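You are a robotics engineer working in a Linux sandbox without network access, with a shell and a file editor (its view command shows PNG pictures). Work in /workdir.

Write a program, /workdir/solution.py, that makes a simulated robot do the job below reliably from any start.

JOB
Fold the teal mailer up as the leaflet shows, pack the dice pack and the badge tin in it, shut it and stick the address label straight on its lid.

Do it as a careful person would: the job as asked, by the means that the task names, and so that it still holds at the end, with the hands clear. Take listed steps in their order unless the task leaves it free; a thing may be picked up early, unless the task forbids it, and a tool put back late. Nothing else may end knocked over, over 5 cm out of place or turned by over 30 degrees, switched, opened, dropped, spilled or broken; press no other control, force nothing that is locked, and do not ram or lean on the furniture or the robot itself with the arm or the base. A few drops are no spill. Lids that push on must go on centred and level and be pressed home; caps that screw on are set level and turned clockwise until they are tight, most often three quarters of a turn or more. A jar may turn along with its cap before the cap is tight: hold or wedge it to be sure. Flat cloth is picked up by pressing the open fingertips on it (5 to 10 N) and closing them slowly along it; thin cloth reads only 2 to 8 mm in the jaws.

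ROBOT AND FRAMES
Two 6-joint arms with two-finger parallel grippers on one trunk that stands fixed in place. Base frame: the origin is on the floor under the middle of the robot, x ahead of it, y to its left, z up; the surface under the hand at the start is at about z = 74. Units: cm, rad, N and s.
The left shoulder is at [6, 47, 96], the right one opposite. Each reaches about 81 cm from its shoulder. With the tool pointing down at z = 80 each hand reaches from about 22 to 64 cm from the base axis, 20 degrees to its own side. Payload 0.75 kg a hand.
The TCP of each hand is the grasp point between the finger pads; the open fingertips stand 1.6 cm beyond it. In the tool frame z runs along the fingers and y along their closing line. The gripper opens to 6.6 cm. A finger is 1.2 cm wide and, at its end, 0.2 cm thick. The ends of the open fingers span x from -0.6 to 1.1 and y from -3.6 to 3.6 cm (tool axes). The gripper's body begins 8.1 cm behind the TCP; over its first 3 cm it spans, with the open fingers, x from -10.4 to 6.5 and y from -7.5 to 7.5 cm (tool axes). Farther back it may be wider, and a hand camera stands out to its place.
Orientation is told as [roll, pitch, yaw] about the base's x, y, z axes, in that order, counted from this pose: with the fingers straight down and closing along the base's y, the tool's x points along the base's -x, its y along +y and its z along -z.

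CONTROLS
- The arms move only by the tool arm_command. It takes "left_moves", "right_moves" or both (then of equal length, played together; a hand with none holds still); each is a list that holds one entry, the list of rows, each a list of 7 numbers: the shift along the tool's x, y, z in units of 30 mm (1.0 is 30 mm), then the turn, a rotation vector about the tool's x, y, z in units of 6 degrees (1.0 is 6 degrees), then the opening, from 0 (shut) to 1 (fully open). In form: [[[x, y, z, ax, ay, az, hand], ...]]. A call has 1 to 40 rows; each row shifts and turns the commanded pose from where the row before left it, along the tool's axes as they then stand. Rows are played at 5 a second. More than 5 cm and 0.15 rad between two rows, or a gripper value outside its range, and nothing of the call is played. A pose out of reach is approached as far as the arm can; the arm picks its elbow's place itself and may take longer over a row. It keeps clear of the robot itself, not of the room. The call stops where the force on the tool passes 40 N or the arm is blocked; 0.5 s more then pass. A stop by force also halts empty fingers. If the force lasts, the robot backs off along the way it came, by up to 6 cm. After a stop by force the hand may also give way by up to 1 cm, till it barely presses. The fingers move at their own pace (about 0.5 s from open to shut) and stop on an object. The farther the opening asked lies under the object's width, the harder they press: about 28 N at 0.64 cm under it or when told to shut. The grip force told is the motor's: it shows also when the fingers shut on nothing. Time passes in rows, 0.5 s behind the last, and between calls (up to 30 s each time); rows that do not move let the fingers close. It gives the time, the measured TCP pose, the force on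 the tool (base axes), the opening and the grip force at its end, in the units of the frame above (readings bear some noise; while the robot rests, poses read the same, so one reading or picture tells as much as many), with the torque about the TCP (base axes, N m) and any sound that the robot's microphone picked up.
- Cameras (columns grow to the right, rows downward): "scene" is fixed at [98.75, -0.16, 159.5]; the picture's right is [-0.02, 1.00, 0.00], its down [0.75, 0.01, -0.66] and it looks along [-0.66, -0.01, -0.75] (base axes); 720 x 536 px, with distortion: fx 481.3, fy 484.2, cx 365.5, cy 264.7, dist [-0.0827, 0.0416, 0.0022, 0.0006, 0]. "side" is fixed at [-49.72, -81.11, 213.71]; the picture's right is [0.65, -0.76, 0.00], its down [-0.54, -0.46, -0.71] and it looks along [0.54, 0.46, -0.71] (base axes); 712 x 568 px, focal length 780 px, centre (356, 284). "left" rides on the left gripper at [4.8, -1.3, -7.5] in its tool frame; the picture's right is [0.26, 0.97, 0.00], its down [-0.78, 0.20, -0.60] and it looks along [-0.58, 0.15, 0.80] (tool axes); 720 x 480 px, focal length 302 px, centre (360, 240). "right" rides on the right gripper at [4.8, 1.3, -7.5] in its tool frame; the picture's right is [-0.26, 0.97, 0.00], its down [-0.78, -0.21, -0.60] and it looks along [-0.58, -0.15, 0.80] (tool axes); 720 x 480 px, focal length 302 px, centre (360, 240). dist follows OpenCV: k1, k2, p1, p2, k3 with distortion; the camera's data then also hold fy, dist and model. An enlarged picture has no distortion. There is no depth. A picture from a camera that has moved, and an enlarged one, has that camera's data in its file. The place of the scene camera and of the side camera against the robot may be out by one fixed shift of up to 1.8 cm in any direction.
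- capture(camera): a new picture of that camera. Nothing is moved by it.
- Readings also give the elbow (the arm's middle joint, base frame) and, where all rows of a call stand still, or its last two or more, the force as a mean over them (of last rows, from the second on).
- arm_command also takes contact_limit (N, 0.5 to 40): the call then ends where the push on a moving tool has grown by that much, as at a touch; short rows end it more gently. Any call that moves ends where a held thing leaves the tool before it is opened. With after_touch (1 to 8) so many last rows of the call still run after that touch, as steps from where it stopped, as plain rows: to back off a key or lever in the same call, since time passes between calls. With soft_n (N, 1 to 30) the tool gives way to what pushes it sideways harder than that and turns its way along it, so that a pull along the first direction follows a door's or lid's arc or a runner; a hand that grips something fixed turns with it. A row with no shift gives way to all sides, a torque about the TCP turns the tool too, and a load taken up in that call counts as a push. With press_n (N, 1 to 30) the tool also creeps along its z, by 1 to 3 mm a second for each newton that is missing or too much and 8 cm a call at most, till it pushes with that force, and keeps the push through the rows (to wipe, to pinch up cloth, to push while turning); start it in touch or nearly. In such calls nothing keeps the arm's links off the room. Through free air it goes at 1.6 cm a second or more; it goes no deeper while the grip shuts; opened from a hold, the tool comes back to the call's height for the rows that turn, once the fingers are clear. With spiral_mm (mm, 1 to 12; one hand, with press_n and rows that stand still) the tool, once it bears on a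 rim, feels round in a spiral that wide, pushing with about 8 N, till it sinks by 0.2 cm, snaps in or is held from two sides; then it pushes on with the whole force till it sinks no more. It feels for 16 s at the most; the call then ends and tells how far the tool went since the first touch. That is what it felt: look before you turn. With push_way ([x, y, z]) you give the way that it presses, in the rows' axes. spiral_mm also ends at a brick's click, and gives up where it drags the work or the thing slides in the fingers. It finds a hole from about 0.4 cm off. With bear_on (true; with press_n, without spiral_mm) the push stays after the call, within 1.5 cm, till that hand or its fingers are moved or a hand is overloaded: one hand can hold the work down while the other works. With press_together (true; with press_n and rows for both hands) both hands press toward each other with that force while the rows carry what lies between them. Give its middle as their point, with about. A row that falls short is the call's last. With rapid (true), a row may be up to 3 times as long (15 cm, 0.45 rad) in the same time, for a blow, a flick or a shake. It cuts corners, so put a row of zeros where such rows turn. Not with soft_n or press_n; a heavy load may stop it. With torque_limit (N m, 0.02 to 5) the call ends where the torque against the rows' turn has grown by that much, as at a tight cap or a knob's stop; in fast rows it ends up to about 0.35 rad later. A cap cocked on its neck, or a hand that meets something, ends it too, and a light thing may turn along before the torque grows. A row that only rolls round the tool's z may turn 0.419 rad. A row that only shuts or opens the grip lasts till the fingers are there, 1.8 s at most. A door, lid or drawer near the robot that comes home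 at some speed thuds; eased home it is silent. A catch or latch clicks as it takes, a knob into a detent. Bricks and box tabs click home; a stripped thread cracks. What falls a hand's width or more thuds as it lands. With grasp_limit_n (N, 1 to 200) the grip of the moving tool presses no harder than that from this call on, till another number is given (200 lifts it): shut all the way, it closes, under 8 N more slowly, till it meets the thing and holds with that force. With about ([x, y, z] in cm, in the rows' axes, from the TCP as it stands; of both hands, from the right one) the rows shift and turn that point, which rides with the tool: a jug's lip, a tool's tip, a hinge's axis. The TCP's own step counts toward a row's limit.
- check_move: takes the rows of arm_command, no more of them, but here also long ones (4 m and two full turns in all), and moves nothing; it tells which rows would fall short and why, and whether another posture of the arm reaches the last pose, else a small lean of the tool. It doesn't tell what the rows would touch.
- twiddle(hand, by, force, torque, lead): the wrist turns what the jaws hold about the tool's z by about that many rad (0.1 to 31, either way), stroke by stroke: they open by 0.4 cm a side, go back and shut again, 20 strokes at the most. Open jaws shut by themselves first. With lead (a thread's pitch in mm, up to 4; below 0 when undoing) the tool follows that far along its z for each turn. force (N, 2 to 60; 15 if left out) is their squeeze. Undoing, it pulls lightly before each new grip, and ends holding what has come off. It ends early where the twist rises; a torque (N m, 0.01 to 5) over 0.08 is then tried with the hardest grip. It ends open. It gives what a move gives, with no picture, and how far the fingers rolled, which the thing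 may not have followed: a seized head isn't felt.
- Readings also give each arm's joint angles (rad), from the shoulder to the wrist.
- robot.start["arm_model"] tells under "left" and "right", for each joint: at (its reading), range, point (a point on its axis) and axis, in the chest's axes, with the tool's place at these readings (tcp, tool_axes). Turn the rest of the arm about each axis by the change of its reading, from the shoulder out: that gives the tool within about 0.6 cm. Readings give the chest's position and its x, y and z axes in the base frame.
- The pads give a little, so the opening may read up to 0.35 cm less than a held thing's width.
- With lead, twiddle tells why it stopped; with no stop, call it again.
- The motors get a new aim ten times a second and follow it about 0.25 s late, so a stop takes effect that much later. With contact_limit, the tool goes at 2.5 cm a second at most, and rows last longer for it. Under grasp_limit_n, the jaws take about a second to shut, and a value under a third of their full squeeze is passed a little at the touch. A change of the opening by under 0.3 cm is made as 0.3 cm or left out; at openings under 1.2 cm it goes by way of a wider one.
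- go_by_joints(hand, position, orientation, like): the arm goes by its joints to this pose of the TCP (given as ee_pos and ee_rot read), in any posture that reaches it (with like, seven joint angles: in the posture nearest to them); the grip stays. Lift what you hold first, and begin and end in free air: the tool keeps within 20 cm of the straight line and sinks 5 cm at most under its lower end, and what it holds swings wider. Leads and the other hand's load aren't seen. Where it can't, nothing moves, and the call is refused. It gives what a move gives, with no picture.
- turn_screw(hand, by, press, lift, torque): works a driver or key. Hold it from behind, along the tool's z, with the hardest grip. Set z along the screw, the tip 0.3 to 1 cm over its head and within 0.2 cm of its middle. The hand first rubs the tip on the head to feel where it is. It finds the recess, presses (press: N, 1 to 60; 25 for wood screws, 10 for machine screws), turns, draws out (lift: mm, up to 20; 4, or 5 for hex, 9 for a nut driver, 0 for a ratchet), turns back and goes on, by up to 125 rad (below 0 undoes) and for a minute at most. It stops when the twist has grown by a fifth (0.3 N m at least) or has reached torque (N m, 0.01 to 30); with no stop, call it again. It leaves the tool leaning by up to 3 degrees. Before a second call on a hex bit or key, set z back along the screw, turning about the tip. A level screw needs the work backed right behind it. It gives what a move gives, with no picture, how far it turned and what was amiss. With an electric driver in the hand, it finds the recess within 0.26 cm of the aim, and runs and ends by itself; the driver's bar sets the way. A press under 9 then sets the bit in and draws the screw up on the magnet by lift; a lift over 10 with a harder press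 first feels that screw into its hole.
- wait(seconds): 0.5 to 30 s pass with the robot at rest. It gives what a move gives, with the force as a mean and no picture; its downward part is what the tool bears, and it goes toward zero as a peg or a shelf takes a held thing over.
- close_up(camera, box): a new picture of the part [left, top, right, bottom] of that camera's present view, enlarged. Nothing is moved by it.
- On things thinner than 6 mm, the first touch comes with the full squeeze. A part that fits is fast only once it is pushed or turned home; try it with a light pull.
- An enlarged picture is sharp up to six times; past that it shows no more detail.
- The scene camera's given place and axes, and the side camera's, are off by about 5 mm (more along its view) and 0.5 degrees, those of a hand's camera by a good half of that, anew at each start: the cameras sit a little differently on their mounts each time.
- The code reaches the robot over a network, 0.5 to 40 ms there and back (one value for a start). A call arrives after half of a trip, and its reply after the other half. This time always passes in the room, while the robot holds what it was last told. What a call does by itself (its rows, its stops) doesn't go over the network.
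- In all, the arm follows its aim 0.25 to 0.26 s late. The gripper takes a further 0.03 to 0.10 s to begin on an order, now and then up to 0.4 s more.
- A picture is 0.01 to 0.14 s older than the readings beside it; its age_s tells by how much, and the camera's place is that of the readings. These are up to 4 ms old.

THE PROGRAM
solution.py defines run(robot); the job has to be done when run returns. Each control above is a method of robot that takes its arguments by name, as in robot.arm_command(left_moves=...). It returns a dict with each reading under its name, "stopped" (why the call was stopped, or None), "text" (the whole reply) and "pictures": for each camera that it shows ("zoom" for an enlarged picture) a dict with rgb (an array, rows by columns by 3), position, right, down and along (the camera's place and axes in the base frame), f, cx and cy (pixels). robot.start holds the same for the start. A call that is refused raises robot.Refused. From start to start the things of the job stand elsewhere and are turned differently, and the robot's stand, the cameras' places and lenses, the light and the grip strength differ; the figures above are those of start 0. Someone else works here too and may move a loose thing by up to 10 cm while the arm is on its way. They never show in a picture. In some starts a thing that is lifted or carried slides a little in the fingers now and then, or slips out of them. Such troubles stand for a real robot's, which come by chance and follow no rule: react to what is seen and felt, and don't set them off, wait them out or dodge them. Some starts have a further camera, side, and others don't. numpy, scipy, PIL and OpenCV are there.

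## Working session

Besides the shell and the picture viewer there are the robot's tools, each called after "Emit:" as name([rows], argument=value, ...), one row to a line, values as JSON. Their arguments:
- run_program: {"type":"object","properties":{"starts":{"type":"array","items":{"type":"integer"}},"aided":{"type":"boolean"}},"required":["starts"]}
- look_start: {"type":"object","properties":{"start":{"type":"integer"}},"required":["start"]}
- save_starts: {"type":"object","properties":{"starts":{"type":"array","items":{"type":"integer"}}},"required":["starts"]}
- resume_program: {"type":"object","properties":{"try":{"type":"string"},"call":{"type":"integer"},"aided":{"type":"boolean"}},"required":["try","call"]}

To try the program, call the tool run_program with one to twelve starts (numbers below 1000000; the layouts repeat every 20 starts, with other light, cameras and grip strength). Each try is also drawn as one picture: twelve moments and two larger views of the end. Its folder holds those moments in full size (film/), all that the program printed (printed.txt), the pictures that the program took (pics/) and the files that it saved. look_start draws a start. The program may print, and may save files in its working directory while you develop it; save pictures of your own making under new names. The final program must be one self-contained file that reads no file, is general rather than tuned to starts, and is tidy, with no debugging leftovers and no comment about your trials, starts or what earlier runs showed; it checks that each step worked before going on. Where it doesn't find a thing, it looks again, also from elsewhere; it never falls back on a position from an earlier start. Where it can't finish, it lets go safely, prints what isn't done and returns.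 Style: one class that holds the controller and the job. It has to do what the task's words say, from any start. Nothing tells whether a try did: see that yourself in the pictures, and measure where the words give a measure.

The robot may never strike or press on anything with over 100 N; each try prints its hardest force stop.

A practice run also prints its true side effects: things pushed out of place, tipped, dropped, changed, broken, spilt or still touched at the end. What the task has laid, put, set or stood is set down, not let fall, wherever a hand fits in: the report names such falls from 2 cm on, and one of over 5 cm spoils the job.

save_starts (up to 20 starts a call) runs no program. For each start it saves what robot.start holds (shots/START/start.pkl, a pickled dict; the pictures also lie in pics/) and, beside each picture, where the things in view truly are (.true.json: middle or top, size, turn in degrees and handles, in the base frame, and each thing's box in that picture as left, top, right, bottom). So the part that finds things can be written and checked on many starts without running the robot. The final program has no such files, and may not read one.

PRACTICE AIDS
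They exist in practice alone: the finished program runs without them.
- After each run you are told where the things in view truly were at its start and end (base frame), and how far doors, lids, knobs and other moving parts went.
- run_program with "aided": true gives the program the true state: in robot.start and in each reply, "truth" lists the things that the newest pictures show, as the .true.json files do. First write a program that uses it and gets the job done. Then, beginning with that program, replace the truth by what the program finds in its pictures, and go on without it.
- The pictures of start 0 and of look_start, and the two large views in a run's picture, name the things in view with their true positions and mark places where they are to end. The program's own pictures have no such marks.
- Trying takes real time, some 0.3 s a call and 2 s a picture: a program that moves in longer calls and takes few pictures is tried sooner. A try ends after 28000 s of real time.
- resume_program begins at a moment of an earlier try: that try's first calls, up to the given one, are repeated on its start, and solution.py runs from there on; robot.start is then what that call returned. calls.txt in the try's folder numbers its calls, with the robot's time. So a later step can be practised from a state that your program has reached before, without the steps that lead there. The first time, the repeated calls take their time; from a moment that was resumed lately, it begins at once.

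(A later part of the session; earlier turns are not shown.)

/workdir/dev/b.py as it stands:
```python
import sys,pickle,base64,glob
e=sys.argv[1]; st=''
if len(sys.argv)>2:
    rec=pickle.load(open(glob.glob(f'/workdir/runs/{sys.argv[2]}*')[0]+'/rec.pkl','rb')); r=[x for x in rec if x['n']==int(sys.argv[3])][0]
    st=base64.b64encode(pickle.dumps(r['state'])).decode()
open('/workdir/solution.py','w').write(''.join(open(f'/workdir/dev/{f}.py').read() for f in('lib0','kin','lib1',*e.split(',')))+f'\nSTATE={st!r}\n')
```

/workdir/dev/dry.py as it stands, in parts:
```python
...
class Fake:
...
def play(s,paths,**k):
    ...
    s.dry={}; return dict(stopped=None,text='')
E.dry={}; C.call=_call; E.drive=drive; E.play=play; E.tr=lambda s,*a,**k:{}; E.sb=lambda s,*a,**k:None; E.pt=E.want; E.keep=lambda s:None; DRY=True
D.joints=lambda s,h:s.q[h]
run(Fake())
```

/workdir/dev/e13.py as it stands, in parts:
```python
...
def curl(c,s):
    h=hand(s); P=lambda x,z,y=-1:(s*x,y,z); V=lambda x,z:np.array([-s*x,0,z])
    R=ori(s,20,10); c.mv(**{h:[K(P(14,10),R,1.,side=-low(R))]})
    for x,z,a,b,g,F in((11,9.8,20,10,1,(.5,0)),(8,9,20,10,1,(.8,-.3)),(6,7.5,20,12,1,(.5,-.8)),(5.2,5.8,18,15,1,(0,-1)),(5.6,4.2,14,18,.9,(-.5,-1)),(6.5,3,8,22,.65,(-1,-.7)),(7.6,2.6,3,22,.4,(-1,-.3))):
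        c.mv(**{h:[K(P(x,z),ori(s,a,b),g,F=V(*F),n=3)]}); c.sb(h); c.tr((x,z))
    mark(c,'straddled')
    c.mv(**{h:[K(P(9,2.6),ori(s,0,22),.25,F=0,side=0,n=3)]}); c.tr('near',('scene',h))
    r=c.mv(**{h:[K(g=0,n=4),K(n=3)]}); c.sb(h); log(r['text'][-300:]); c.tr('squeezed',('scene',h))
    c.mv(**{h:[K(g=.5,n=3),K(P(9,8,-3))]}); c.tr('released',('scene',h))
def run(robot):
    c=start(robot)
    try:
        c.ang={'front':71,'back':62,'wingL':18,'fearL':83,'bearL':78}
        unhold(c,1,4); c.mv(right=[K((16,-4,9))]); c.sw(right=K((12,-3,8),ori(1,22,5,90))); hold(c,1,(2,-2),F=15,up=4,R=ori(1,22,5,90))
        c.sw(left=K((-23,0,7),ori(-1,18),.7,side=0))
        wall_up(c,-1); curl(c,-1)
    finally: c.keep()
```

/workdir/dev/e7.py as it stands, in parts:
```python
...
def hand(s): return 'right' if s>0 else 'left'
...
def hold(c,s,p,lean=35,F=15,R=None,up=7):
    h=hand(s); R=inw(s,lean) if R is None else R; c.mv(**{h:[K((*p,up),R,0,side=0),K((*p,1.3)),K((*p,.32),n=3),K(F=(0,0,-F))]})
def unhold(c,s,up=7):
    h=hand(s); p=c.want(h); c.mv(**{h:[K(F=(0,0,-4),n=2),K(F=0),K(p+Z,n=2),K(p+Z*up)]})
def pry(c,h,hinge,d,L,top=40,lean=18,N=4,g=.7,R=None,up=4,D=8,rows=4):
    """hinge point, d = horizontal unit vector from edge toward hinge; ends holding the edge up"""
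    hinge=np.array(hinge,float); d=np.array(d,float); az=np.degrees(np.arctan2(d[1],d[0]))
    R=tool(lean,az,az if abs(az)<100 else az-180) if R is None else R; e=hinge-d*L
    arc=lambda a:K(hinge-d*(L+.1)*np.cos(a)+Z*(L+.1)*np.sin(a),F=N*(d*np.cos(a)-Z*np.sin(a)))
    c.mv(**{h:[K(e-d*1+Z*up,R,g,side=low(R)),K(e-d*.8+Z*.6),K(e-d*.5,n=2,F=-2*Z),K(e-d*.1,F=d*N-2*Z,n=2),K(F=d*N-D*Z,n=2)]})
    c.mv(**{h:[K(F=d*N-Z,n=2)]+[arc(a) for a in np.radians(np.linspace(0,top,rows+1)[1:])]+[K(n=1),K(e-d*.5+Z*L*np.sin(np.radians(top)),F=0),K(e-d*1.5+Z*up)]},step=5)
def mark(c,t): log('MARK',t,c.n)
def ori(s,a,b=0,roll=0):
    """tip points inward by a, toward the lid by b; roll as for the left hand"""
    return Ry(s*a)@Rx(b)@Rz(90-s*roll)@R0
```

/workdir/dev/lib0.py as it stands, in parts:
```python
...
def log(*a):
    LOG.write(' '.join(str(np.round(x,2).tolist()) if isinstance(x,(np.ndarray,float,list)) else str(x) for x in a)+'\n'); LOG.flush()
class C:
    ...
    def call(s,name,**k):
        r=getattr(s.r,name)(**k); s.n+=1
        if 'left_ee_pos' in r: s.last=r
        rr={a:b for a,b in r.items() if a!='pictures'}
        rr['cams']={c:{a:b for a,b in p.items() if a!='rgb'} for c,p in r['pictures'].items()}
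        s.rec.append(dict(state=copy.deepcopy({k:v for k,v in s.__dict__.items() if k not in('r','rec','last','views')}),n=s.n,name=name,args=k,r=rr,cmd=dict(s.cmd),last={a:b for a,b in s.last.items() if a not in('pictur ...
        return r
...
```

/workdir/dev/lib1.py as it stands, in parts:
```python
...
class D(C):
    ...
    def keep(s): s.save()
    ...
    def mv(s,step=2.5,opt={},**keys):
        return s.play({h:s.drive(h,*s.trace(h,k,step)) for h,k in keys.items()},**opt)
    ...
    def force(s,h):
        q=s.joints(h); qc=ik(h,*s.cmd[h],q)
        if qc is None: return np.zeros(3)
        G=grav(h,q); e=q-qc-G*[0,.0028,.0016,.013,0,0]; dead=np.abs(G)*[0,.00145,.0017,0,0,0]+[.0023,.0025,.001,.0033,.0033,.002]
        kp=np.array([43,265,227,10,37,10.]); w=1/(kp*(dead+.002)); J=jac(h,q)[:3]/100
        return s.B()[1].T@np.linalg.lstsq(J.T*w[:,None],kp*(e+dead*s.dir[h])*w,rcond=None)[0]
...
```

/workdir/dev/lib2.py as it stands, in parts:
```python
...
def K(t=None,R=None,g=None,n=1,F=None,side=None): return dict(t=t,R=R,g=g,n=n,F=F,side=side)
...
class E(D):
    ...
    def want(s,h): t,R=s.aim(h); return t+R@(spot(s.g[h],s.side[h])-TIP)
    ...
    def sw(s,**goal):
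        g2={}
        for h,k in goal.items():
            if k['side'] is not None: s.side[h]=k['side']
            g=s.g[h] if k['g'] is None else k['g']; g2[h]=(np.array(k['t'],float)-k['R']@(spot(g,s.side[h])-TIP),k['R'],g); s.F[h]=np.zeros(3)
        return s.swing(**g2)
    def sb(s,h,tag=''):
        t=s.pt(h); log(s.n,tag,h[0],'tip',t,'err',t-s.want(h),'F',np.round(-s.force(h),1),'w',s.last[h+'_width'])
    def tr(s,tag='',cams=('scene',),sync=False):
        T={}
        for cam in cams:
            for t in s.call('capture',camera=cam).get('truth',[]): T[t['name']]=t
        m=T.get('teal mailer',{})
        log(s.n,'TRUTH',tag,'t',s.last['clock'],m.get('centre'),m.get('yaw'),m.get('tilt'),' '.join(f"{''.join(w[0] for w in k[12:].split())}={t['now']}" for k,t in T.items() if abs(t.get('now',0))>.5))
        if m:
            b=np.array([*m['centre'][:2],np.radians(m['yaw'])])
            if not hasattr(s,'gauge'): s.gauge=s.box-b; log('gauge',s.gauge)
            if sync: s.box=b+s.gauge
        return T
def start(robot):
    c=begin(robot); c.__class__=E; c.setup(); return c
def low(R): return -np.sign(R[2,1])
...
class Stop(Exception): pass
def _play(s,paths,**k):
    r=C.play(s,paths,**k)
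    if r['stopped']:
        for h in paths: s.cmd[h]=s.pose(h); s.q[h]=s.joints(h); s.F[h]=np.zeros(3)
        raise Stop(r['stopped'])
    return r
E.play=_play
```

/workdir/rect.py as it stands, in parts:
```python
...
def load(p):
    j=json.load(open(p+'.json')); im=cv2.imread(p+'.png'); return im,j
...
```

```bash
cd /workdir; dev/l
```

```text
/workdir/runs/032_start14
128 TRUTH pried t 266.4 [41.4 0.4 74.1] -91.0 0 fw=70.7 liw=3.0 lwt=4.4 rfe=-0.6 bw=62.0 lfe=83.0 rwt=1.2 lbe=77.5 llw=17.8 l=0.6
130 TRUTH under t 268.7 [41.4 0.4 74.1] -92.0 0 liw=8.0 fw=70.7 lwt=9.9 rfe=-0.6 bw=62.0 lfe=83.0 lbe=77.5 l=0.6
131  l tip [-19.17 -0.27 4.22] err [-0.67 0.73 0.42] F [3.4 0.4 -4.1] w 0.0
132 TRUTH (18.5 3.8) t 269.9 [41.6 0.2 74.1] -93.0 0 liw=34.4 fw=70.7 lwt=18.5 rfe=-0.6 bw=62.0 lfe=82.9 lbe=77.5 llw=17.8 l=0.6
133  l tip [-15.49 -0.73 5.86] err [0.01 0.27 0.36] F [2.5 1.2 -4.2] w 0.0
134 TRUTH (15.5 5.5) t 271.1 [41.6 0.2 74.1] -93.0 0 liw=59.8 fw=70.7 lwt=19.9 low=12.8 lfe=82.9 rfe=-0.6 bw=62.0 lbe=77.5 llw=17.8 l=0.6
135  l tip [-12.41 -0.87 6.22] err [0.09 0.13 0.22] F [0.9 -0.3 -1.9] w 0.0
136 TRUTH (12.5 6) t 272.3 [41.6 0.2 74.1] -93.0 0 liw=91.1 fw=70.7 lwt=19.9 lfe=82.9 low=17.8 lbe=77.5 rfe=-0.6 bw=62.0 llw=17.8 l=0.6
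137  l tip [-9.43 -1.42 5.37] err [0.57 -0.42 0.17] F [2.3 2.4 -6.4] w 0.0
138 TRUTH (10 5.2) t 273.5 [41.6 0.2 74.1] -93.0 0 lfe=85.7 fw=70.6 low=2.7 lbe=77.5 liw=55.2 lwt=5.6 rfe=-0.6 bw=62.0 llw=17.8 l=0.6
139  l tip [-8.02 -1.32 5.15] err [0.48 -0.32 0.15] F [2.1 1.7 -6.3] w 0.0
140 TRUTH (8.5 5) t 274.8 [41.6 0.2 74.1] -93.0 0 lfe=103.5 fw=70.8 lbe=77.5 low=2.7 rfe=-0.6 liw=54.1 lwt=5.6 bw=62.0 llw=17.8 l=0.6
143 TRUTH held t 279.4 [41.6 0.2 74.1] -93.0 0 lfe=103.9 fw=70.8 lbe=77.5 low=2.7 rfe=-0.6 liw=54.0 lwt=5.6 bw=62.0 llw=17.8 l=0.6
146 TRUTH free t 281.5 [41.6 0.2 74.1] -93.0 0 fw=70.8 liw=54.0 rfe=-0.6 bw=62.0 lfe=83.0 lwt=5.6 low=2.7 lbe=77.5 llw=17.8
MARK outer up 146
148  l tip [-10.81 -1.33 9.84] err [0.19 -0.33 0.04] F [-1.7 -1.6 3.8] w 6.61
149 TRUTH (11 9.8) t 283.6 [41.6 0.2 74.1] -93.0 0 fw=70.8 liw=54.0 lfe=83.0 rfe=-0.6 bw=62.0 lwt=5.6 lbe=77.5 low=2.7 llw=17.8
150  l tip [-7.59 -1.42 8.94] err [0.41 -0.42 -0.06] F [-0.7 -0.3 4.0] w 6.61
151 TRUTH (8 9) t 284.9 [41.6 0.2 74.1] -93.0 0 fw=70.8 lfe=83.0 lbe=77.5 liw=54.0 rfe=-0.6 low=2.7 bw=62.0 lwt=5.6 llw=17.8
152  l tip [-5.82 -1.26 7.41] err [0.18 -0.26 -0.09] F [1.5 1.6 -3.4] w 6.61
153 TRUTH (6 7.5) t 286.1 [41.6 0.2 74.1] -93.0 0 fw=70.8 lfe=83.0 lbe=77.5 low=2.7 liw=54.0 rfe=-0.6 lwt=5.6 bw=62.0 llw=17.8
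154  l tip [-5.16 -1.11 5.68] err [0.04 -0.11 -0.12] F [-0.1 0.1 -0.6] w 6.61
155 TRUTH (5.2 5.8) t 287.3 [41.6 0.2 74.1] -93.0 0 lfe=83.0 fw=70.8 lbe=77.5 low=2.7 lwt=5.6 liw=54.0 rfe=-0.6 bw=62.0 llw=17.8
156  l tip [-5.84 -0.88 4.1] err [-0.24 0.12 -0.1] F [-0.4 -0.3 0.2] w 5.92
157 TRUTH (5.6 4.2) t 288.5 [41.6 0.2 74.1] -93.0 0 lfe=83.0 fw=70.8 low=2.7 lbe=77.5 lwt=5.6 liw=54.0 rfe=-0.6 bw=62.0 llw=17.8
158  l tip [-7.06 -0.92 2.72] err [-0.56 0.08 -0.28] F [-0.6 -0.5 2.4] w 4.27
159 TRUTH (6.5 3) t 289.7 [41.6 0.2 74.1] -93.0 0 lfe=83.0 low=2.7 fw=70.8 lbe=77.5 lwt=5.6 liw=54.0 rfe=-0.6 bw=62.0 llw=17.8
160  l tip [-8.01 -0.75 2.54] err [-0.41 0.25 -0.06] F [0.3 0.6 -0.9] w 2.59
161 TRUTH (7.6 2.6) t 290.9 [41.6 0.2 74.1] -93.0 0 lfe=83.0 low=2.7 fw=70.8 lbe=77.5 lwt=5.6 liw=54.0 rfe=-0.6 bw=62.0 llw=17.7
MARK straddled 161
164 TRUTH near t 292.1 [41.6 0.2 74.1] -93.0 0 lfe=83.0 fw=70.8 low=2.7 lbe=77.5 lwt=5.6 liw=54.0 rfe=-0.6 bw=62.0 llw=17.7
165  l tip [-8.98 -1.0 2.61] err [0.02 0 0.01] F [0.3 0.4 -1.1] w 0.17
0.0
right_finger_force: 23.3
right_joint angles: [0.85 0.756 0.0 1.508 0.4 0.538 2.236]
right_elbow: [22.41 -28.3 113.7]
left joints allow a turn about the tool's z of: [4.189 -1.745]
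chest position: [-0.01 0.02 96.01]
chest axes: [[1.0 0.0 0.0002] [0.0 1.0 0.0] [-0.0002 0.0 1.0]]
167 TRUTH squeezed t 294.4 [41.6 0.2 74.1] -93.0 0 lfe=89.1 fw=70.8 low=2.7 lbe=77.5 lwt=5.6 liw=54.0 rfe=-0.6 bw=62.0 llw=17.7
170 TRUTH released t 296.7 [41.6 0.2 74.1] -93.0 0 fw=70.8 lfe=83.0 rfe=-0.6 bw=62.0 lbe=77.5 low=2.7 liw=54.0 lwt=5.6 llw=17.7
```

```bash
cd /workdir; python3 - <<'E'
s=open('dev/e13.py').read()
s=s[:s.index('def run(')]+'''def outer_up(c,s):
    h=hand(s); n='LR'[s>0]; c.busy=['outer'+n,'top'+n,'inner'+n]; P=lambda x,z,y=-1:(s*x,y,z); V=lambda x,z:np.array([-s*x,0,z])
    c.mv(**{h:[K(P(21,7),ori(s,35),0,side=0),K(P(20,2)),K(P(18.5,.6),n=2),K(P(16.6,.6),n=2)]}); c.tr('under')
    for th,r,a,b in((12,6.7,35,0),(25,6.2,35,0),(45,5.5,32,3),(70,5,28,6),(90,4.8,25,10),(105,4.8,22,12)):
        u=np.radians(th); c.mv(**{h:[K(P(9.33+r*np.cos(u)+.2*np.sin(u),.15+r*np.sin(u)-.2*np.cos(u)),ori(s,a,b),F=V(np.sin(u),np.cos(u))*1.3,n=3)]}); c.sb(h); c.tr(th)
    c.call('wait',seconds=3); c.tr('held',('scene',h))
    c.mv(**{h:[K(P(12,4.5),F=0,n=3),K(P(16,5),n=2),K(P(15,10))]}); c.tr('free',('scene',h),sync=True); mark(c,'outer up')
def run(robot):
    c=start(robot)
    try:
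        c.mv(left=[K((-19,-1,10))]); outer_up(c,-1); curl(c,-1)
    finally: c.keep()
'''
s=s.replace("log(r['text'][-300:]); ","")
open('dev/e13.py','w').write(s)
s=open('dev/lib2.py').read()
s=s.replace("""' '.join(f"{''.join(w[0] for w in k[12:].split())}={t['now']}" for k,t in T.items() if abs(t.get('now',0))>.5))""","""s.changes(T))""")
s=s.replace("    def tr(s,","""    def changes(s,T):
        old=s.__dict__.setdefault('seen',{}); new={''.join(w[0] for w in k[12:].split()):t['now'] for k,t in T.items() if 'now' in t}
        out=' '.join(f'{k}={v}' for k,v in sorted(new.items()) if abs(v-old.get(k,0))>.7); old.update({k:v for k,v in new.items() if abs(v-old.get(k,0))>.7}); return out
    def tr(s,""")
s=s.replace("    r=C.play(s,paths,**k)\n","    r=C.play(s,paths,**k)\n    for l in r['text'].split('\\n'):\n        if 'sound' in l or 'click' in l or 'heard' in l: log('SOUND',l)\n")
s=s.replace("log(s.n,'TRUTH',tag,'t',s.last['clock'],m.get('centre'),","log(s.n,'T',tag,m.get('centre'),")
open('dev/lib2.py','w').write(s)
E
python3 dev/b.py lib2,model,e7,e13 032 146 && python3 dev/dry.py
```

```text
154 u=np.radians(th); c.mv(**{h:[K(P(9.33+r*np.cos(u)+ | 3 l.fing/fearL=0.1@0
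156 c.mv(**{h:[K(P(12,4.5),F=0,n=3),K(P(16,5),n=2),K(P | 8 l.fing/fearL=0.1@0
166 r=c.mv(**{h:[K(g=0,n=4),K(n=3)]}); c.sb(h); c.tr(' | 7 l.fing/fearL=-0.1@2
167 c.mv(**{h:[K(g=.5,n=3),K(P(9,8,-3))]}); c.tr('rele | 6 l.fing/fearL=-0.1@0
```

Emit:
resume_program(try="032_start14", call=146, aided=true)

```text
start 14: the program ran to its end; ended at 315 s after 45 calls; force stops 0; side effects: mailer is still touched; mailer left inner is still touched; picture: runs/033_start14/film.png
truly, at the start (base frame, cm): teal mailer middle [32.6, 1.7, 74.1], turned -103.0 degrees; dice pack middle [39.8, 39.2, 74.9], turned -36.0 degrees; teal mailer inside top [33.0, 1.7, 74.3], turned -103.0 degrees; badge tin middle [49.3, 39.2, 74.8], turned -11.0 degrees; address label middle [34.6, -36.4, 81.5], turned -88.0 degrees; teal mailer right back ear middle [38.1, -11.1, 74.1], turned to 0.0 degrees (shut 90.0, open 0.0); teal mailer right outer wall middle [29.9, -10.3, 74.1], turned to -0.0 degrees (shut 90.0, open 0.0); teal mailer right wall top middle [29.2, -13.5, 74.1], turned to 0.0 degrees (shut 90.0, open 0.0); teal mailer right inner wall middle [28.5, -16.6, 74.1], turned to 0.0 degrees (shut 90.0, open 0.0); teal mailer back wall middle [40.7, -0.1, 74.1], turned to -0.0 degrees (shut 90.0, open 0.0); teal mailer right front ear middle [22.1, -7.6, 74.1], turned to -0.0 degrees (shut 90.0, open 0.0); teal mailer right lid wing middle [46.5, -12.0, 74.1], turned to 0.0 degrees (shut 90.0, open 0.0); teal mailer left inner wall middle [36.6, 20.1, 74.1], turned to 0.0 degrees (shut 90.0, open 0.0); teal mailer left wall top middle [35.9, 17.0, 74.1], turned to 0.0 degrees (shut 90.0, open 0.0); teal mailer lid middle [48.7, -1.8, 74.1], turned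 to -0.0 degrees (shut 90.0, open 0.0); teal mailer front wall middle [24.4, 3.5, 74.1], turned to 0.0 degrees (shut 90.0, open 0.0)
truly, at the end (base frame, cm): teal mailer middle [41.7, 0.1, 74.1], turned -94.0 degrees; dice pack middle [39.8, 39.2, 74.9], turned -36.0 degrees; teal mailer inside top [42.1, 0.0, 74.3], turned -94.0 degrees; badge tin middle [49.3, 39.2, 74.8], turned -11.0 degrees; address label middle [34.6, -36.4, 81.5], turned -88.0 degrees; teal mailer left inner wall middle [42.3, 8.6, 81.4], turned to 75.7 degrees (shut 90.0, open 0.0); teal mailer front wall middle [35.2, 0.5, 76.8], turned to 66.4 degrees (shut 90.0, open 0.0); teal mailer left wall top middle [42.5, 11.3, 80.1], turned to 14.0 degrees (shut 90.0, open 0.0); teal mailer left front ear middle [38.0, 9.6, 77.7], turned to 84.1 degrees (shut 90.0, open 0.0); teal mailer left outer wall middle [42.4, 10.3, 77.0], turned to 71.4 degrees (shut 90.0, open 0.0); teal mailer right front ear middle [34.4, -10.8, 76.7], turned to -0.6 degrees (shut 90.0, open 0.0); teal mailer right outer wall middle [40.9, -12.2, 74.2], turned to 0.5 degrees (shut 90.0, open 0.0); teal mailer back wall middle [48.6, -0.4, 76.7], turned to 60.7 degrees (shut 90.0, open 0.0); teal mailer right back ear middle [47.8, -11.7, 76.6], turned to -0.1 degrees (shut 90.0, open 0.0); teal mailer left lid wing middle [52.6, 9.6, 84.2], turned to 17.7 degrees (shut 90.0, open 0.0); teal mailer lid middle [52.5, -0.6, 83.9], turned to 0.5 degrees (shut 90.0, open 0.0)
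truly, parts that move: teal mailer right back ear turns from 90 (shut) to 0 (open) degrees: 0 at the start, -0.1 to 0 on the way, -0.1 at the end; teal mailer right outer wall turns from 90 (shut) to 0 (open) degrees: -0 at the start, -0.1 to 0.5 on the way, 0.5 at the end; teal mailer right wall top turns from 90 (shut) to 0 (open) degrees: 0 at the start, 0 to 1.8 on the way, 1 at the end; teal mailer right inner wall turns from 90 (shut) to 0 (open) degrees: 0 at the start, 0 to 0.1 on the way, 0.1 at the end; teal mailer back wall turns from 90 (shut) to 0 (open) degrees: -0 at the start, -0 to 62 on the way, 60.7 at the end; teal mailer right front ear turns from 90 (shut) to 0 (open) degrees: -0 at the start, -0.6 to -0 on the way, -0.6 at the end; teal mailer right lid wing turns from 90 (shut) to 0 (open) degrees: 0 at the start, 0 to 0.3 on the way, 0.3 at the end; teal mailer left inner wall turns from 90 (shut) to 0 (open) degrees: 0 at the start, 0 to 116.9 on the way, 75.7 at the end
```

```bash
cd /workdir; dev/l
```

```text
/workdir/runs/033_start14
149 T under [41.6 0.2 74.1] -93.0 0 bw=62.0 fw=70.8 lbe=77.5 lfe=83.0 liw=58.4 low=4.5 lwt=7.9 rwt=1.1
150  l tip [-15.81 -1.08 1.35] err [0.11 -0.08 0.01] F [-0.7 -0.9 1.8] w 0.0
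151 T 12 [41.6 0.2 74.1] -93.0 0 liw=61.6 low=8.8
152  l tip [-15.46 -0.83 2.51] err [-0.42 0.17 -0.08] F [0.5 -1.4 0.9] w 0.0
153 T 25 [41.6 0.2 74.1] -93.0 0 liw=60.7 low=19.2 lwt=8.9
154  l tip [-14.01 -0.3 4.35] err [-0.65 0.7 0.45] F [4.9 1.5 -8.6] w 0.0
155 T 45 [41.6 0.1 74.1] -93.0 0 liw=55.2 low=40.4 lwt=9.9
156  l tip [-11.02 -0.2 6.33] err [0.21 0.8 1.55] F [2.9 0.6 -8.1] w 0.0
157 T 70 [41.7 0.0 74.1] -94.0 0 lbe=79.7 llw=17.7 low=71.9 lwt=7.9
158  l tip [-8.64 -0.34 6.7] err [0.89 0.66 1.75] F [1.5 0.5 -6.9] w 0.0
159 T 90 [41.7 0.0 74.1] -94.0 0 lbe=96.9 lfe=100.0 low=93.5
160  l tip [-7.38 -0.39 6.52] err [0.9 0.61 1.68] F [6.3 5.0 -18.2] w 0.0
161 T 105 [41.7 0.0 74.1] -94.0 0 fw=69.3 lbe=127.5 lfe=145.2 low=104.5 lwt=11.9
164 T held [41.7 0.0 74.1] -94.0 0 bw=58.4 fw=63.9 lfe=137.8 low=105.7
167 T free [41.7 0.0 74.1] -94.0 0 fw=65.7 lbe=77.6 lfe=84.0 low=53.2 lwt=6.9
MARK outer up 167
169  l tip [-10.76 -1.25 9.79] err [0.24 -0.25 -0.01] F [-1.8 -2.0 3.0] w 6.61
170 T (11 9.8) [41.7 0.0 74.1] -94.0 0 liw=56.4 low=56.5
171  l tip [-7.8 -1.25 9.05] err [0.2 -0.25 0.05] F [0.2 0.0 -1.3] w 6.61
172 T (8 9) [41.7 0.0 74.1] -94.0 0 liw=66.8 low=70.3 lwt=8.8
173  l tip [-5.84 -1.26 7.49] err [0.16 -0.26 -0.01] F [-0.5 -0.4 1.8] w 6.61
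174 T (6 7.5) [41.7 0.0 74.1] -94.0 0 lbe=83.9 lfe=84.9 liw=80.3 low=80.6 lwt=11.1
175  l tip [-5.18 -1.09 5.77] err [0.02 -0.09 -0.03] F [3.8 4.3 -11.8] w 6.61
176 T (5.2 5.8) [41.7 0.0 74.1] -94.0 0 lbe=86.8 lfe=87.3 liw=96.1 low=85.5 lwt=13.5
177  l tip [-5.02 -0.98 4.77] err [0.58 0.02 0.57] F [0.5 2.1 -5.5] w 5.98
178 T (5.6 4.2) [41.7 0.0 74.1] -94.0 0 lbe=89.6 lfe=97.6 liw=105.3 low=89.6 lwt=12.7
179  l tip [-5.09 -0.97 4.48] err [1.41 0.03 1.48] F [-1.8 1.1 -5.8] w 4.38
180 T (6.5 3) [41.7 0.0 74.1] -94.0 0 lbe=91.7 liw=113.7 low=91.1 lwt=8.5
181  l tip [-6.03 -1.02 3.74] err [1.57 -0.02 1.14] F [-1.3 1.6 -7.5] w 3.29
182 T (7.6 2.6) [41.7 0.0 74.1] -94.0 0 lbe=89.3 lfe=89.2 liw=116.9 low=89.4 lwt=20.8
MARK straddled 182
185 T near [41.7 0.0 74.1] -94.0 0 bw=59.8 liw=115.4 lwt=26.5
186  l tip [-7.94 -1.0 3.53] err [1.06 0 0.93] F [-0.8 0.7 -3.0] w 2.87
188 T squeezed [41.7 0.0 74.1] -94.0 0 bw=60.5 liw=114.7 lwt=29.2
191 T released [41.7 0.1 74.1] -94.0 0 fw=66.4 lbe=79.0 lfe=84.1 liw=75.7 low=71.4 lwt=14.0
```

```bash
cd /workdir; dev/m . 2 640 163_ 166_ 187_ 188_; ls runs/033_start14/pics | tail -12; python3 - <<'E'
import pickle
r=pickle.load(open('/workdir/runs/033_start14/rec.pkl','rb'))
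print([x['r']['text'][:600] for x in r if x['n']==186][0]); print([x['r']['left_finger_force'] for x in r if x['n']==186])
E
```

```text
227_scene.json
227_scene.png
228_left.json
228_left.png
230_scene.json
230_scene.png
231_left.json
231_left.png
233_scene.json
233_scene.png
234_left.json
234_left.png
clock: 312.9
left_ee_pos: [40.61, 8.59, 79.04]
left_ee_rot: [-0.086, -0.359, 0.025]
left_ft_force: [-2.4, 2.1, 7.3]
left_mean force: [-4.1, 3.58, 6.99]
left_torque: [-0.45, 0.01, -0.01]
left_width: 2.87
left_finger_force: 30.7
left_joint angles: [0.929, 0.641, 0.0, 1.609, -0.4, 0.648, 1.227]
left_elbow: [19.59, 28.8, 116.51]
right_ee_pos: [39.51, -3.05, 76.36]
right_ee_rot: [0.04, 0.419, -1.69]
right_ft_force: [0.6, -0.2, 19.6]
right_mean force: [0.36, 0.4, 19.76]
right_torque: [0.01, -0.03, 0.05]
right_width: 0.0
right_finger_force: 23.8
right_joint angles: [0.846, 0.756, 0.0, 1.51, 0.4, 0.53
[30.7]Traceback (most recent call last):
  File "/workdir/dev/m", line 15, in <module>
    cv2.imwrite('/workdir/v/a.png',np.vstack([np.hstack(a[i:i+cols]) for i in range(0,len(a),cols)]))
                                   ~~~~~~~~~^^^^^^^^^^^^^^^^^^^^^^^^^^^^^^^^^^^^^^^^^^^^^^^^^^^^^^^^
    return _nx.concatenate(arrs, 0, dtype=dtype, casting=casting)
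           ~~~~~~~~~~~~~~~^^^^^^^^^^^^^^^^^^^^^^^^^^^^^^^^^^^^^^^
ValueError: need at least one array to concatenate
```

View /workdir/v/a.png

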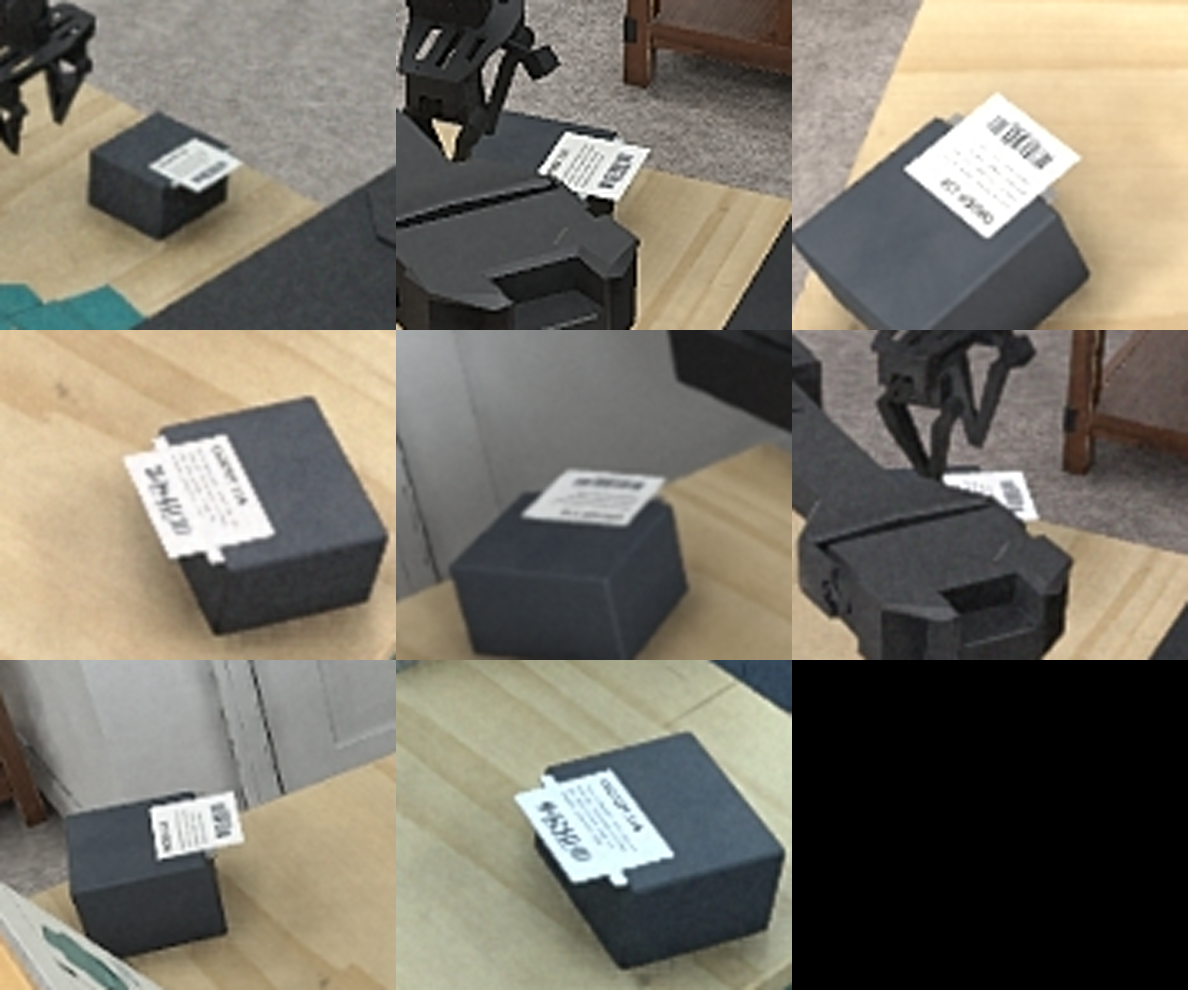

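```bash
cd /workdir; dev/m . 2 560 228_ 231_
```

```text
(no output)
```

View /workdir/v/a.png

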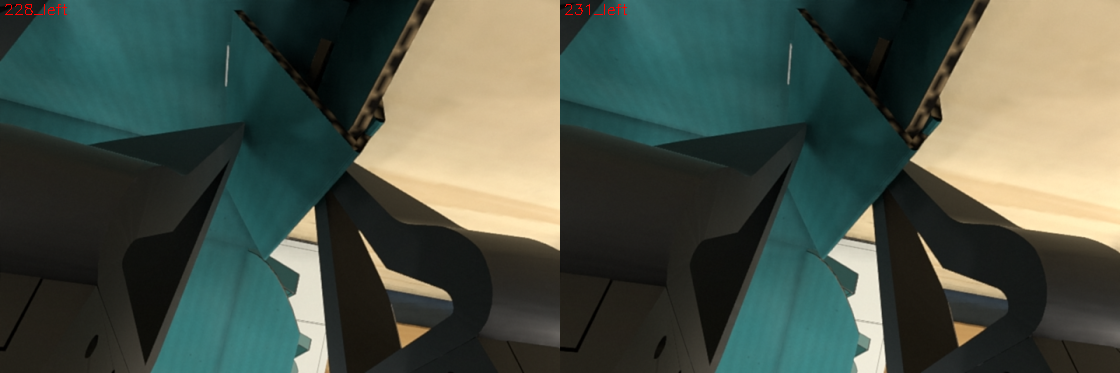

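```bash
cd /workdir
cat > dev/e13.py <<'E'
def wall_up(c,s):
    h=hand(s); n='LR'[s>0]; c.busy=['outer'+n,'top'+n,'inner'+n]; P=lambda x,z,y=-1:(s*x,y,z); V=lambda x,z:np.array([-s*x,0,z])
    A=lambda th,r:P(9.33+r*np.cos(np.radians(th)),.15+r*np.sin(np.radians(th)))
    pry(c,h,(s*15.92,0,0),(-s,0,0),5.65,top=35,N=4,R=ori(s,18),rows=4); c.tr('pried',('scene',h),sync=True)
    R=ori(s,50); c.mv(**{h:[K(P(24.5,4),R,.3,side=low(R)),K(P(24,.8)),K(P(23,.4),n=2),K(P(21,.4),n=3),K(P(19.8,.9),F=V(.5,.5),n=2)]}); c.sb(h); c.tr('under')
    for p,a,b in((P(17.3,2.2),50,0),(A(33,6.3),50,0),(A(55,6.2),32,0),(A(72,6.2),15,10),(A(89,6.2),-3,22)):
        c.mv(**{h:[K(p,ori(s,a,b),F=V(np.cos(np.radians(a)),np.sin(np.radians(a))),n=3)]}); c.sb(h); c.tr(a)
    c.call('wait',seconds=2); mark(c,'outer up')
def top_fold(c,s):
    h=hand(s); P=lambda x,z,y=-1:(s*x,y,z); A=lambda th,r:P(9.33+r*np.cos(np.radians(th)),.15+r*np.sin(np.radians(th)))
    c.mv(**{h:[K(A(78,6.15),ori(s,5,22),F=0,n=3)]}); c.mv(**{h:[K(A(80,6.15),g=0,side=0,n=4),K(n=3)]}); c.sb(h); c.tr('clamp',('scene',h))
    for th,a in((68,-10),(58,-25),(50,-42)):
        c.mv(**{h:[K(A(th,6.15),ori(s,a,22),n=4)]}); c.sb(h); c.tr(a)
    c.call('wait',seconds=2); c.tr('held')
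    c.mv(**{h:[K(A(50,6.15),ori(s,-12,22)),K(g=.4,n=3),K(P(12.3,12.5,-3),ori(s,0,20))]}); c.tr('free',sync=True); mark(c,'top folded')
def curl(c,s):
    h=hand(s); P=lambda x,z,y=-1:(s*x,y,z); V=lambda x,z:np.array([-s*x,0,z])
    R=ori(s,20,10); c.mv(**{h:[K(P(15,13),R,1.,side=-low(R)),K(P(14.5,10))]})
    for x,z,a,b,g,F in((11,9.8,20,10,1,(.5,0)),(8,9,20,10,1,(.8,-.3)),(6,7.5,20,12,1,(.5,-.8)),(4.8,5.8,18,15,1,(0,-1.5)),(5,4,14,18,.9,(-.7,-2)),(6.2,2.7,8,22,.62,(-1.5,-1.5)),(7.5,2.2,3,22,.38,(-1,-1))):
        c.mv(**{h:[K(P(x,z),ori(s,a,b),g,F=V(*F),n=3)]}); c.sb(h); c.tr((x,z))
    mark(c,'straddled')
    c.mv(**{h:[K(P(9,2.3),ori(s,0,22),.25,F=0,side=0,n=3)]}); c.tr('near')
    r=c.mv(**{h:[K(g=0,n=4),K(n=3)]}); c.sb(h); c.tr('squeezed',('scene',h))
    c.mv(**{h:[K(g=.5,n=3),K(P(9,9,-3))]}); c.tr('released',('scene',h))
def run(robot):
    c=start(robot)
    try:
        c.ang={'front':71,'back':62,'wingL':18,'fearL':83,'bearL':78}
        unhold(c,1,4); c.mv(right=[K((16,-4,9))]); c.sw(right=K((12,-2,8),ori(1,28,0,90))); hold(c,1,(6.5,-1),F=15,up=4,R=ori(1,28,0,90))
        c.sw(left=K((-23,0,7),ori(-1,18),.7,side=0))
        wall_up(c,-1); top_fold(c,-1); curl(c,-1)
    finally: c.keep()
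E
python3 dev/b.py lib2,model,e7,e13 031 118 && python3 dev/dry.py
```

```text
150 r=c.mv(**{h:[K(g=0,n=4),K(n=3)]}); c.sb(h); c.tr(' | 7 l.fing/fearL=-0.1@2
151 c.mv(**{h:[K(g=.5,n=3),K(P(9,9,-3))]}); c.tr('rele | 6 l.fing/fearL=-0.1@0
```

Emit:
resume_program(try="031_start14", call=118, aided=true)

```text
start 14: the program ran to its end; ended at 308 s after 60 calls; force stops 0; side effects: mailer is still touched; picture: runs/034_start14/film.png
truly, at the start (base frame, cm): teal mailer middle [32.6, 1.7, 74.1], turned -103.0 degrees; dice pack middle [39.8, 39.2, 74.9], turned -36.0 degrees; teal mailer inside top [33.0, 1.7, 74.3], turned -103.0 degrees; badge tin middle [49.3, 39.2, 74.8], turned -11.0 degrees; address label middle [34.6, -36.4, 81.5], turned -88.0 degrees; teal mailer right back ear middle [38.1, -11.1, 74.1], turned to 0.0 degrees (shut 90.0, open 0.0); teal mailer right outer wall middle [29.9, -10.3, 74.1], turned to -0.0 degrees (shut 90.0, open 0.0); teal mailer right wall top middle [29.2, -13.5, 74.1], turned to 0.0 degrees (shut 90.0, open 0.0); teal mailer right inner wall middle [28.5, -16.6, 74.1], turned to 0.0 degrees (shut 90.0, open 0.0); teal mailer back wall middle [40.7, -0.1, 74.1], turned to -0.0 degrees (shut 90.0, open 0.0); teal mailer right front ear middle [22.1, -7.6, 74.1], turned to -0.0 degrees (shut 90.0, open 0.0); teal mailer right lid wing middle [46.5, -12.0, 74.1], turned to 0.0 degrees (shut 90.0, open 0.0); teal mailer left inner wall middle [36.6, 20.1, 74.1], turned to 0.0 degrees (shut 90.0, open 0.0); teal mailer left wall top middle [35.9, 17.0, 74.1], turned to 0.0 degrees (shut 90.0, open 0.0); teal mailer lid middle [48.7, -1.8, 74.1], turned to -0.0 degrees (shut 90.0, open 0.0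); teal mailer front wall middle [24.4, 3.5, 74.1], turned to 0.0 degrees (shut 90.0, open 0.0)
truly, at the end (base frame, cm): teal mailer middle [42.3, -0.3, 74.1], turned -96.0 degrees; dice pack middle [39.8, 39.2, 74.9], turned -36.0 degrees; teal mailer inside top [42.7, -0.3, 74.3], turned -96.0 degrees; badge tin middle [49.3, 39.2, 74.8], turned -11.0 degrees; address label middle [34.6, -36.4, 81.5], turned -88.0 degrees; teal mailer right outer wall middle [41.0, -12.5, 74.2], turned to 0.1 degrees (shut 90.0, open 0.0); teal mailer right front ear middle [34.8, -10.9, 76.8], turned to -0.6 degrees (shut 90.0, open 0.0); teal mailer left front ear middle [39.2, 9.4, 77.6], turned to 83.0 degrees (shut 90.0, open 0.0); teal mailer right wall top middle [40.6, -15.8, 74.2], turned to 1.0 degrees (shut 90.0, open 0.0); teal mailer right back ear middle [47.8, -12.3, 76.6], turned to -0.1 degrees (shut 90.0, open 0.0); teal mailer front wall middle [35.9, 0.4, 76.9], turned to 70.5 degrees (shut 90.0, open 0.0); teal mailer left back ear middle [47.9, 8.7, 77.7], turned to 77.4 degrees (shut 90.0, open 0.0); teal mailer back wall middle [49.0, -1.0, 76.8], turned to 62.2 degrees (shut 90.0, open 0.0); teal mailer right inner wall middle [40.3, -19.0, 74.2], turned to 0.1 degrees (shut 90.0, open 0.0); teal mailer left outer wall middle [43.6, 11.9, 74.2], turned to 0.1 degrees (shut 90.0, open 0.0); teal mailer left wall top middle [43.9, 15.2, 74.2], turned to 2.1 degrees (shut 90.0, open 0.0)
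truly, parts that move: teal mailer right back ear turns from 90 (shut) to 0 (open) degrees: 0 at the start, -0.1 to 0 on the way, -0.1 at the end; teal mailer right outer wall turns from 90 (shut) to 0 (open) degrees: -0 at the start, -0.1 to 0.1 on the way, 0.1 at the end; teal mailer right wall top turns from 90 (shut) to 0 (open) degrees: 0 at the start, 0 to 1.8 on the way, 1 at the end; teal mailer right inner wall turns from 90 (shut) to 0 (open) degrees: 0 at the start, 0 to 0.1 on the way, 0.1 at the end; teal mailer back wall turns from 90 (shut) to 0 (open) degrees: -0 at the start, -0 to 62.2 on the way, 62.2 at the end; teal mailer right front ear turns from 90 (shut) to 0 (open) degrees: -0 at the start, -0.6 to -0 on the way, -0.6 at the end; teal mailer right lid wing turns from 90 (shut) to 0 (open) degrees: 0 at the start, 0 to 0.3 on the way, 0.3 at the end; teal mailer left inner wall turns from 90 (shut) to 0 (open) degrees: 0 at the start, 0 to 42.1 on the way, 36.6 at the end
```

```bash
cd /workdir; dev/l
```

```text
/workdir/runs/034_start14
128 T pried [41.3 0.3 74.1] -91.0 0 bw=61.9 fw=70.7 lfe=83.0 lwt=1.8 rwt=1.2
129  l tip [-21.34 -0.18 0.7] err [-1.54 0.82 -0.2] F [5.1 -0.1 -2.2] w 2.03
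130 T under [41.4 0.3 74.1] -92.0 0 liw=1.9 lwt=3.0
131  l tip [-20.62 1.36 2.32] err [-3.32 2.36 0.12] F [11.1 1.0 -6.4] w 2.06
132 T 50 [41.9 -0.1 74.1] -94.0 0 liw=11.4 lwt=9.6
133  l tip [-14.27 0.37 5.41] err [0.34 1.37 1.83] F [0.6 -0.9 -0.3] w 1.96
134 T 50 [42.2 -0.3 74.1] -96.0 0 lbe=77.4 liw=38.0 lwt=2.1
135  l tip [-12.33 -1.35 5.43] err [0.56 -0.35 0.2] F [-2.0 -1.8 -0.4] w 1.96
136 T 32 [42.2 -0.3 74.1] -96.0 0 liw=36.7
137  l tip [-10.75 -1.43 6.22] err [0.5 -0.43 0.17] F [0.1 0.4 -3.5] w 1.96
138 T 15 [42.2 -0.3 74.1] -96.0 0 
139  l tip [-8.92 -1.3 6.41] err [0.51 -0.3 0.07] F [0.5 0.7 -2.4] w 1.96
140 T -3 [42.3 -0.3 74.1] -96.0 0 
MARK outer up 141
143  l tip [-10.23 -1.04 6.27] err [0.17 -0.04 0.06] F [0.2 0.5 -0.4] w 0.0
145 T clamp [42.3 -0.3 74.1] -96.0 0 lfe=79.5
146  l tip [-11.46 -1.0 6.05] err [0.17 0 0.2] F [-0.3 0.1 -1.2] w 0.0
147 T -10 [42.3 -0.3 74.1] -96.0 0 
148  l tip [-12.48 -1.04 5.45] err [0.1 -0.04 0.09] F [-0.4 -0.2 0.5] w 0.0
149 T -25 [42.3 -0.3 74.1] -96.0 0 
150  l tip [-13.06 -1.02 4.98] err [0.22 -0.02 0.11] F [-0.4 0.0 -0.4] w 0.0
151 T -42 [42.3 -0.3 74.1] -96.0 0 
153 T held [42.3 -0.3 74.1] -96.0 0 
155 T free [42.3 -0.3 74.1] -96.0 0 
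MARK top folded 155
157  l tip [-10.56 -1.2 9.96] err [0.44 -0.2 0.16] F [-0.6 -0.2 1.7] w 6.58
158 T (11 9.8) [42.3 -0.3 74.1] -96.0 0 
159  l tip [-7.52 -1.35 9.13] err [0.48 -0.35 0.13] F [-1.2 -0.9 5.1] w 6.58
160 T (8 9) [42.3 -0.3 74.1] -96.0 0 
161  l tip [-5.68 -1.37 7.44] err [0.32 -0.37 -0.06] F [-0.4 0 -0.3] w 6.58
162 T (6 7.5) [42.3 -0.3 74.1] -96.0 0 
163  l tip [-4.75 -1.2 5.59] err [0.05 -0.2 -0.21] F [-2.5 -2.5 8.4] w 6.58
164 T (4.8 5.8) [42.3 -0.3 74.1] -96.0 0 
165  l tip [-5.31 -1.02 3.66] err [-0.31 -0.02 -0.34] F [0.5 1.2 -2.1] w 5.98
166 T (5 4) [42.3 -0.3 74.1] -96.0 0 
167  l tip [-7.04 -0.79 2.42] err [-0.84 0.21 -0.28] F [0.3 0.7 -1.8] w 4.09
168 T (6.2 2.7) [42.3 -0.3 74.1] -96.0 0 
169  l tip [-8.04 -0.81 2.08] err [-0.54 0.19 -0.12] F [0.6 0.9 -2.6] w 2.55
170 T (7.5 2.2) [42.3 -0.3 74.1] -96.0 0 
MARK straddled 170
172 T near [42.3 -0.3 74.1] -96.0 0 lfe=81.1
173  l tip [-8.87 -0.87 2.41] err [0.13 0.13 0.11] F [1.2 1.7 -5.9] w 0.17
175 T squeezed [42.3 -0.3 74.1] -96.0 0 lfe=90.4
178 T released [42.3 -0.3 74.1] -96.0 0 lfe=83.0
```

```bash
cd /workdir; python3 - <<'E'
s=open('dev/e13.py').read()
s=s.replace("pry(c,h,(s*15.92,0,0),(-s,0,0),5.65,top=35,N=4,R=ori(s,18),rows=4); c.tr('pried',('scene',h),sync=True)","pry(c,h,(s*9.33,0,0),(-s,0,0),12.24,top=48,N=3,R=ori(s,18),rows=9,up=5); c.tr('pried',('scene',h),sync=True)\n    if c.seen.get(n.lower()+'ow',0)<8: raise Stop('no set')")
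s=s.replace("K(P(24.5,4),R,.3,side=low(R)),K(P(24,.8)),K(P(23,.4),n=2),K(P(21,.4),n=3),K(P(19.8,.9),F=V(.5,.5),n=2)]","K(P(25,4),R,.9,side=low(R)),K(P(24,1.5)),K(P(21,1),n=3),K(P(19.5,1.3),F=V(.3,.3),n=2)]")
s=s.replace("""for p,a,b in((P(17.3,2.2),50,0),(A(33,6.3),50,0),(A(55,6.2),32,0),(A(72,6.2),15,10),(A(89,6.2),-3,22)):
        c.mv(**{h:[K(p,ori(s,a,b),F=""","""for p,a,b,g in((P(17.3,2.2),50,0,.7),(A(33,6.3),50,0,.4),(A(55,6.2),32,0,.3),(A(72,6.2),15,10,.3),(A(89,6.2),-3,22,.3)):
        c.mv(**{h:[K(p,ori(s,a,b),g,F=""")
open('dev/e13.py','w').write(s)
s=open('dev/lib2.py').read()
s=s.replace("""'err',t-s.want(h),'F',np.round(-s.force(h),1),'w'""","""'err',t-s.want(h),'w'""")
open('dev/lib2.py','w').write(s)
s=open('dev/dry.py').read()
s=s.replace("E.dry={};","E.seen=type('A',(),dict(get=lambda *a:50))(); E.dry={};").replace("run(Fake())","_start=start\ndef start(r): c=_start(r); c.__dict__.pop('seen',0); return c\nrun(Fake())")
open('dev/dry.py','w').write(s)
E
python3 dev/b.py lib2,model,e7,e13 031 118 && python3 dev/dry.py
```

```text
150 r=c.mv(**{h:[K(g=0,n=4),K(n=3)]}); c.sb(h); c.tr(' | 7 l.fing/fearL=-0.1@2
151 c.mv(**{h:[K(g=.5,n=3),K(P(9,9,-3))]}); c.tr('rele | 6 l.fing/fearL=-0.1@0
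```

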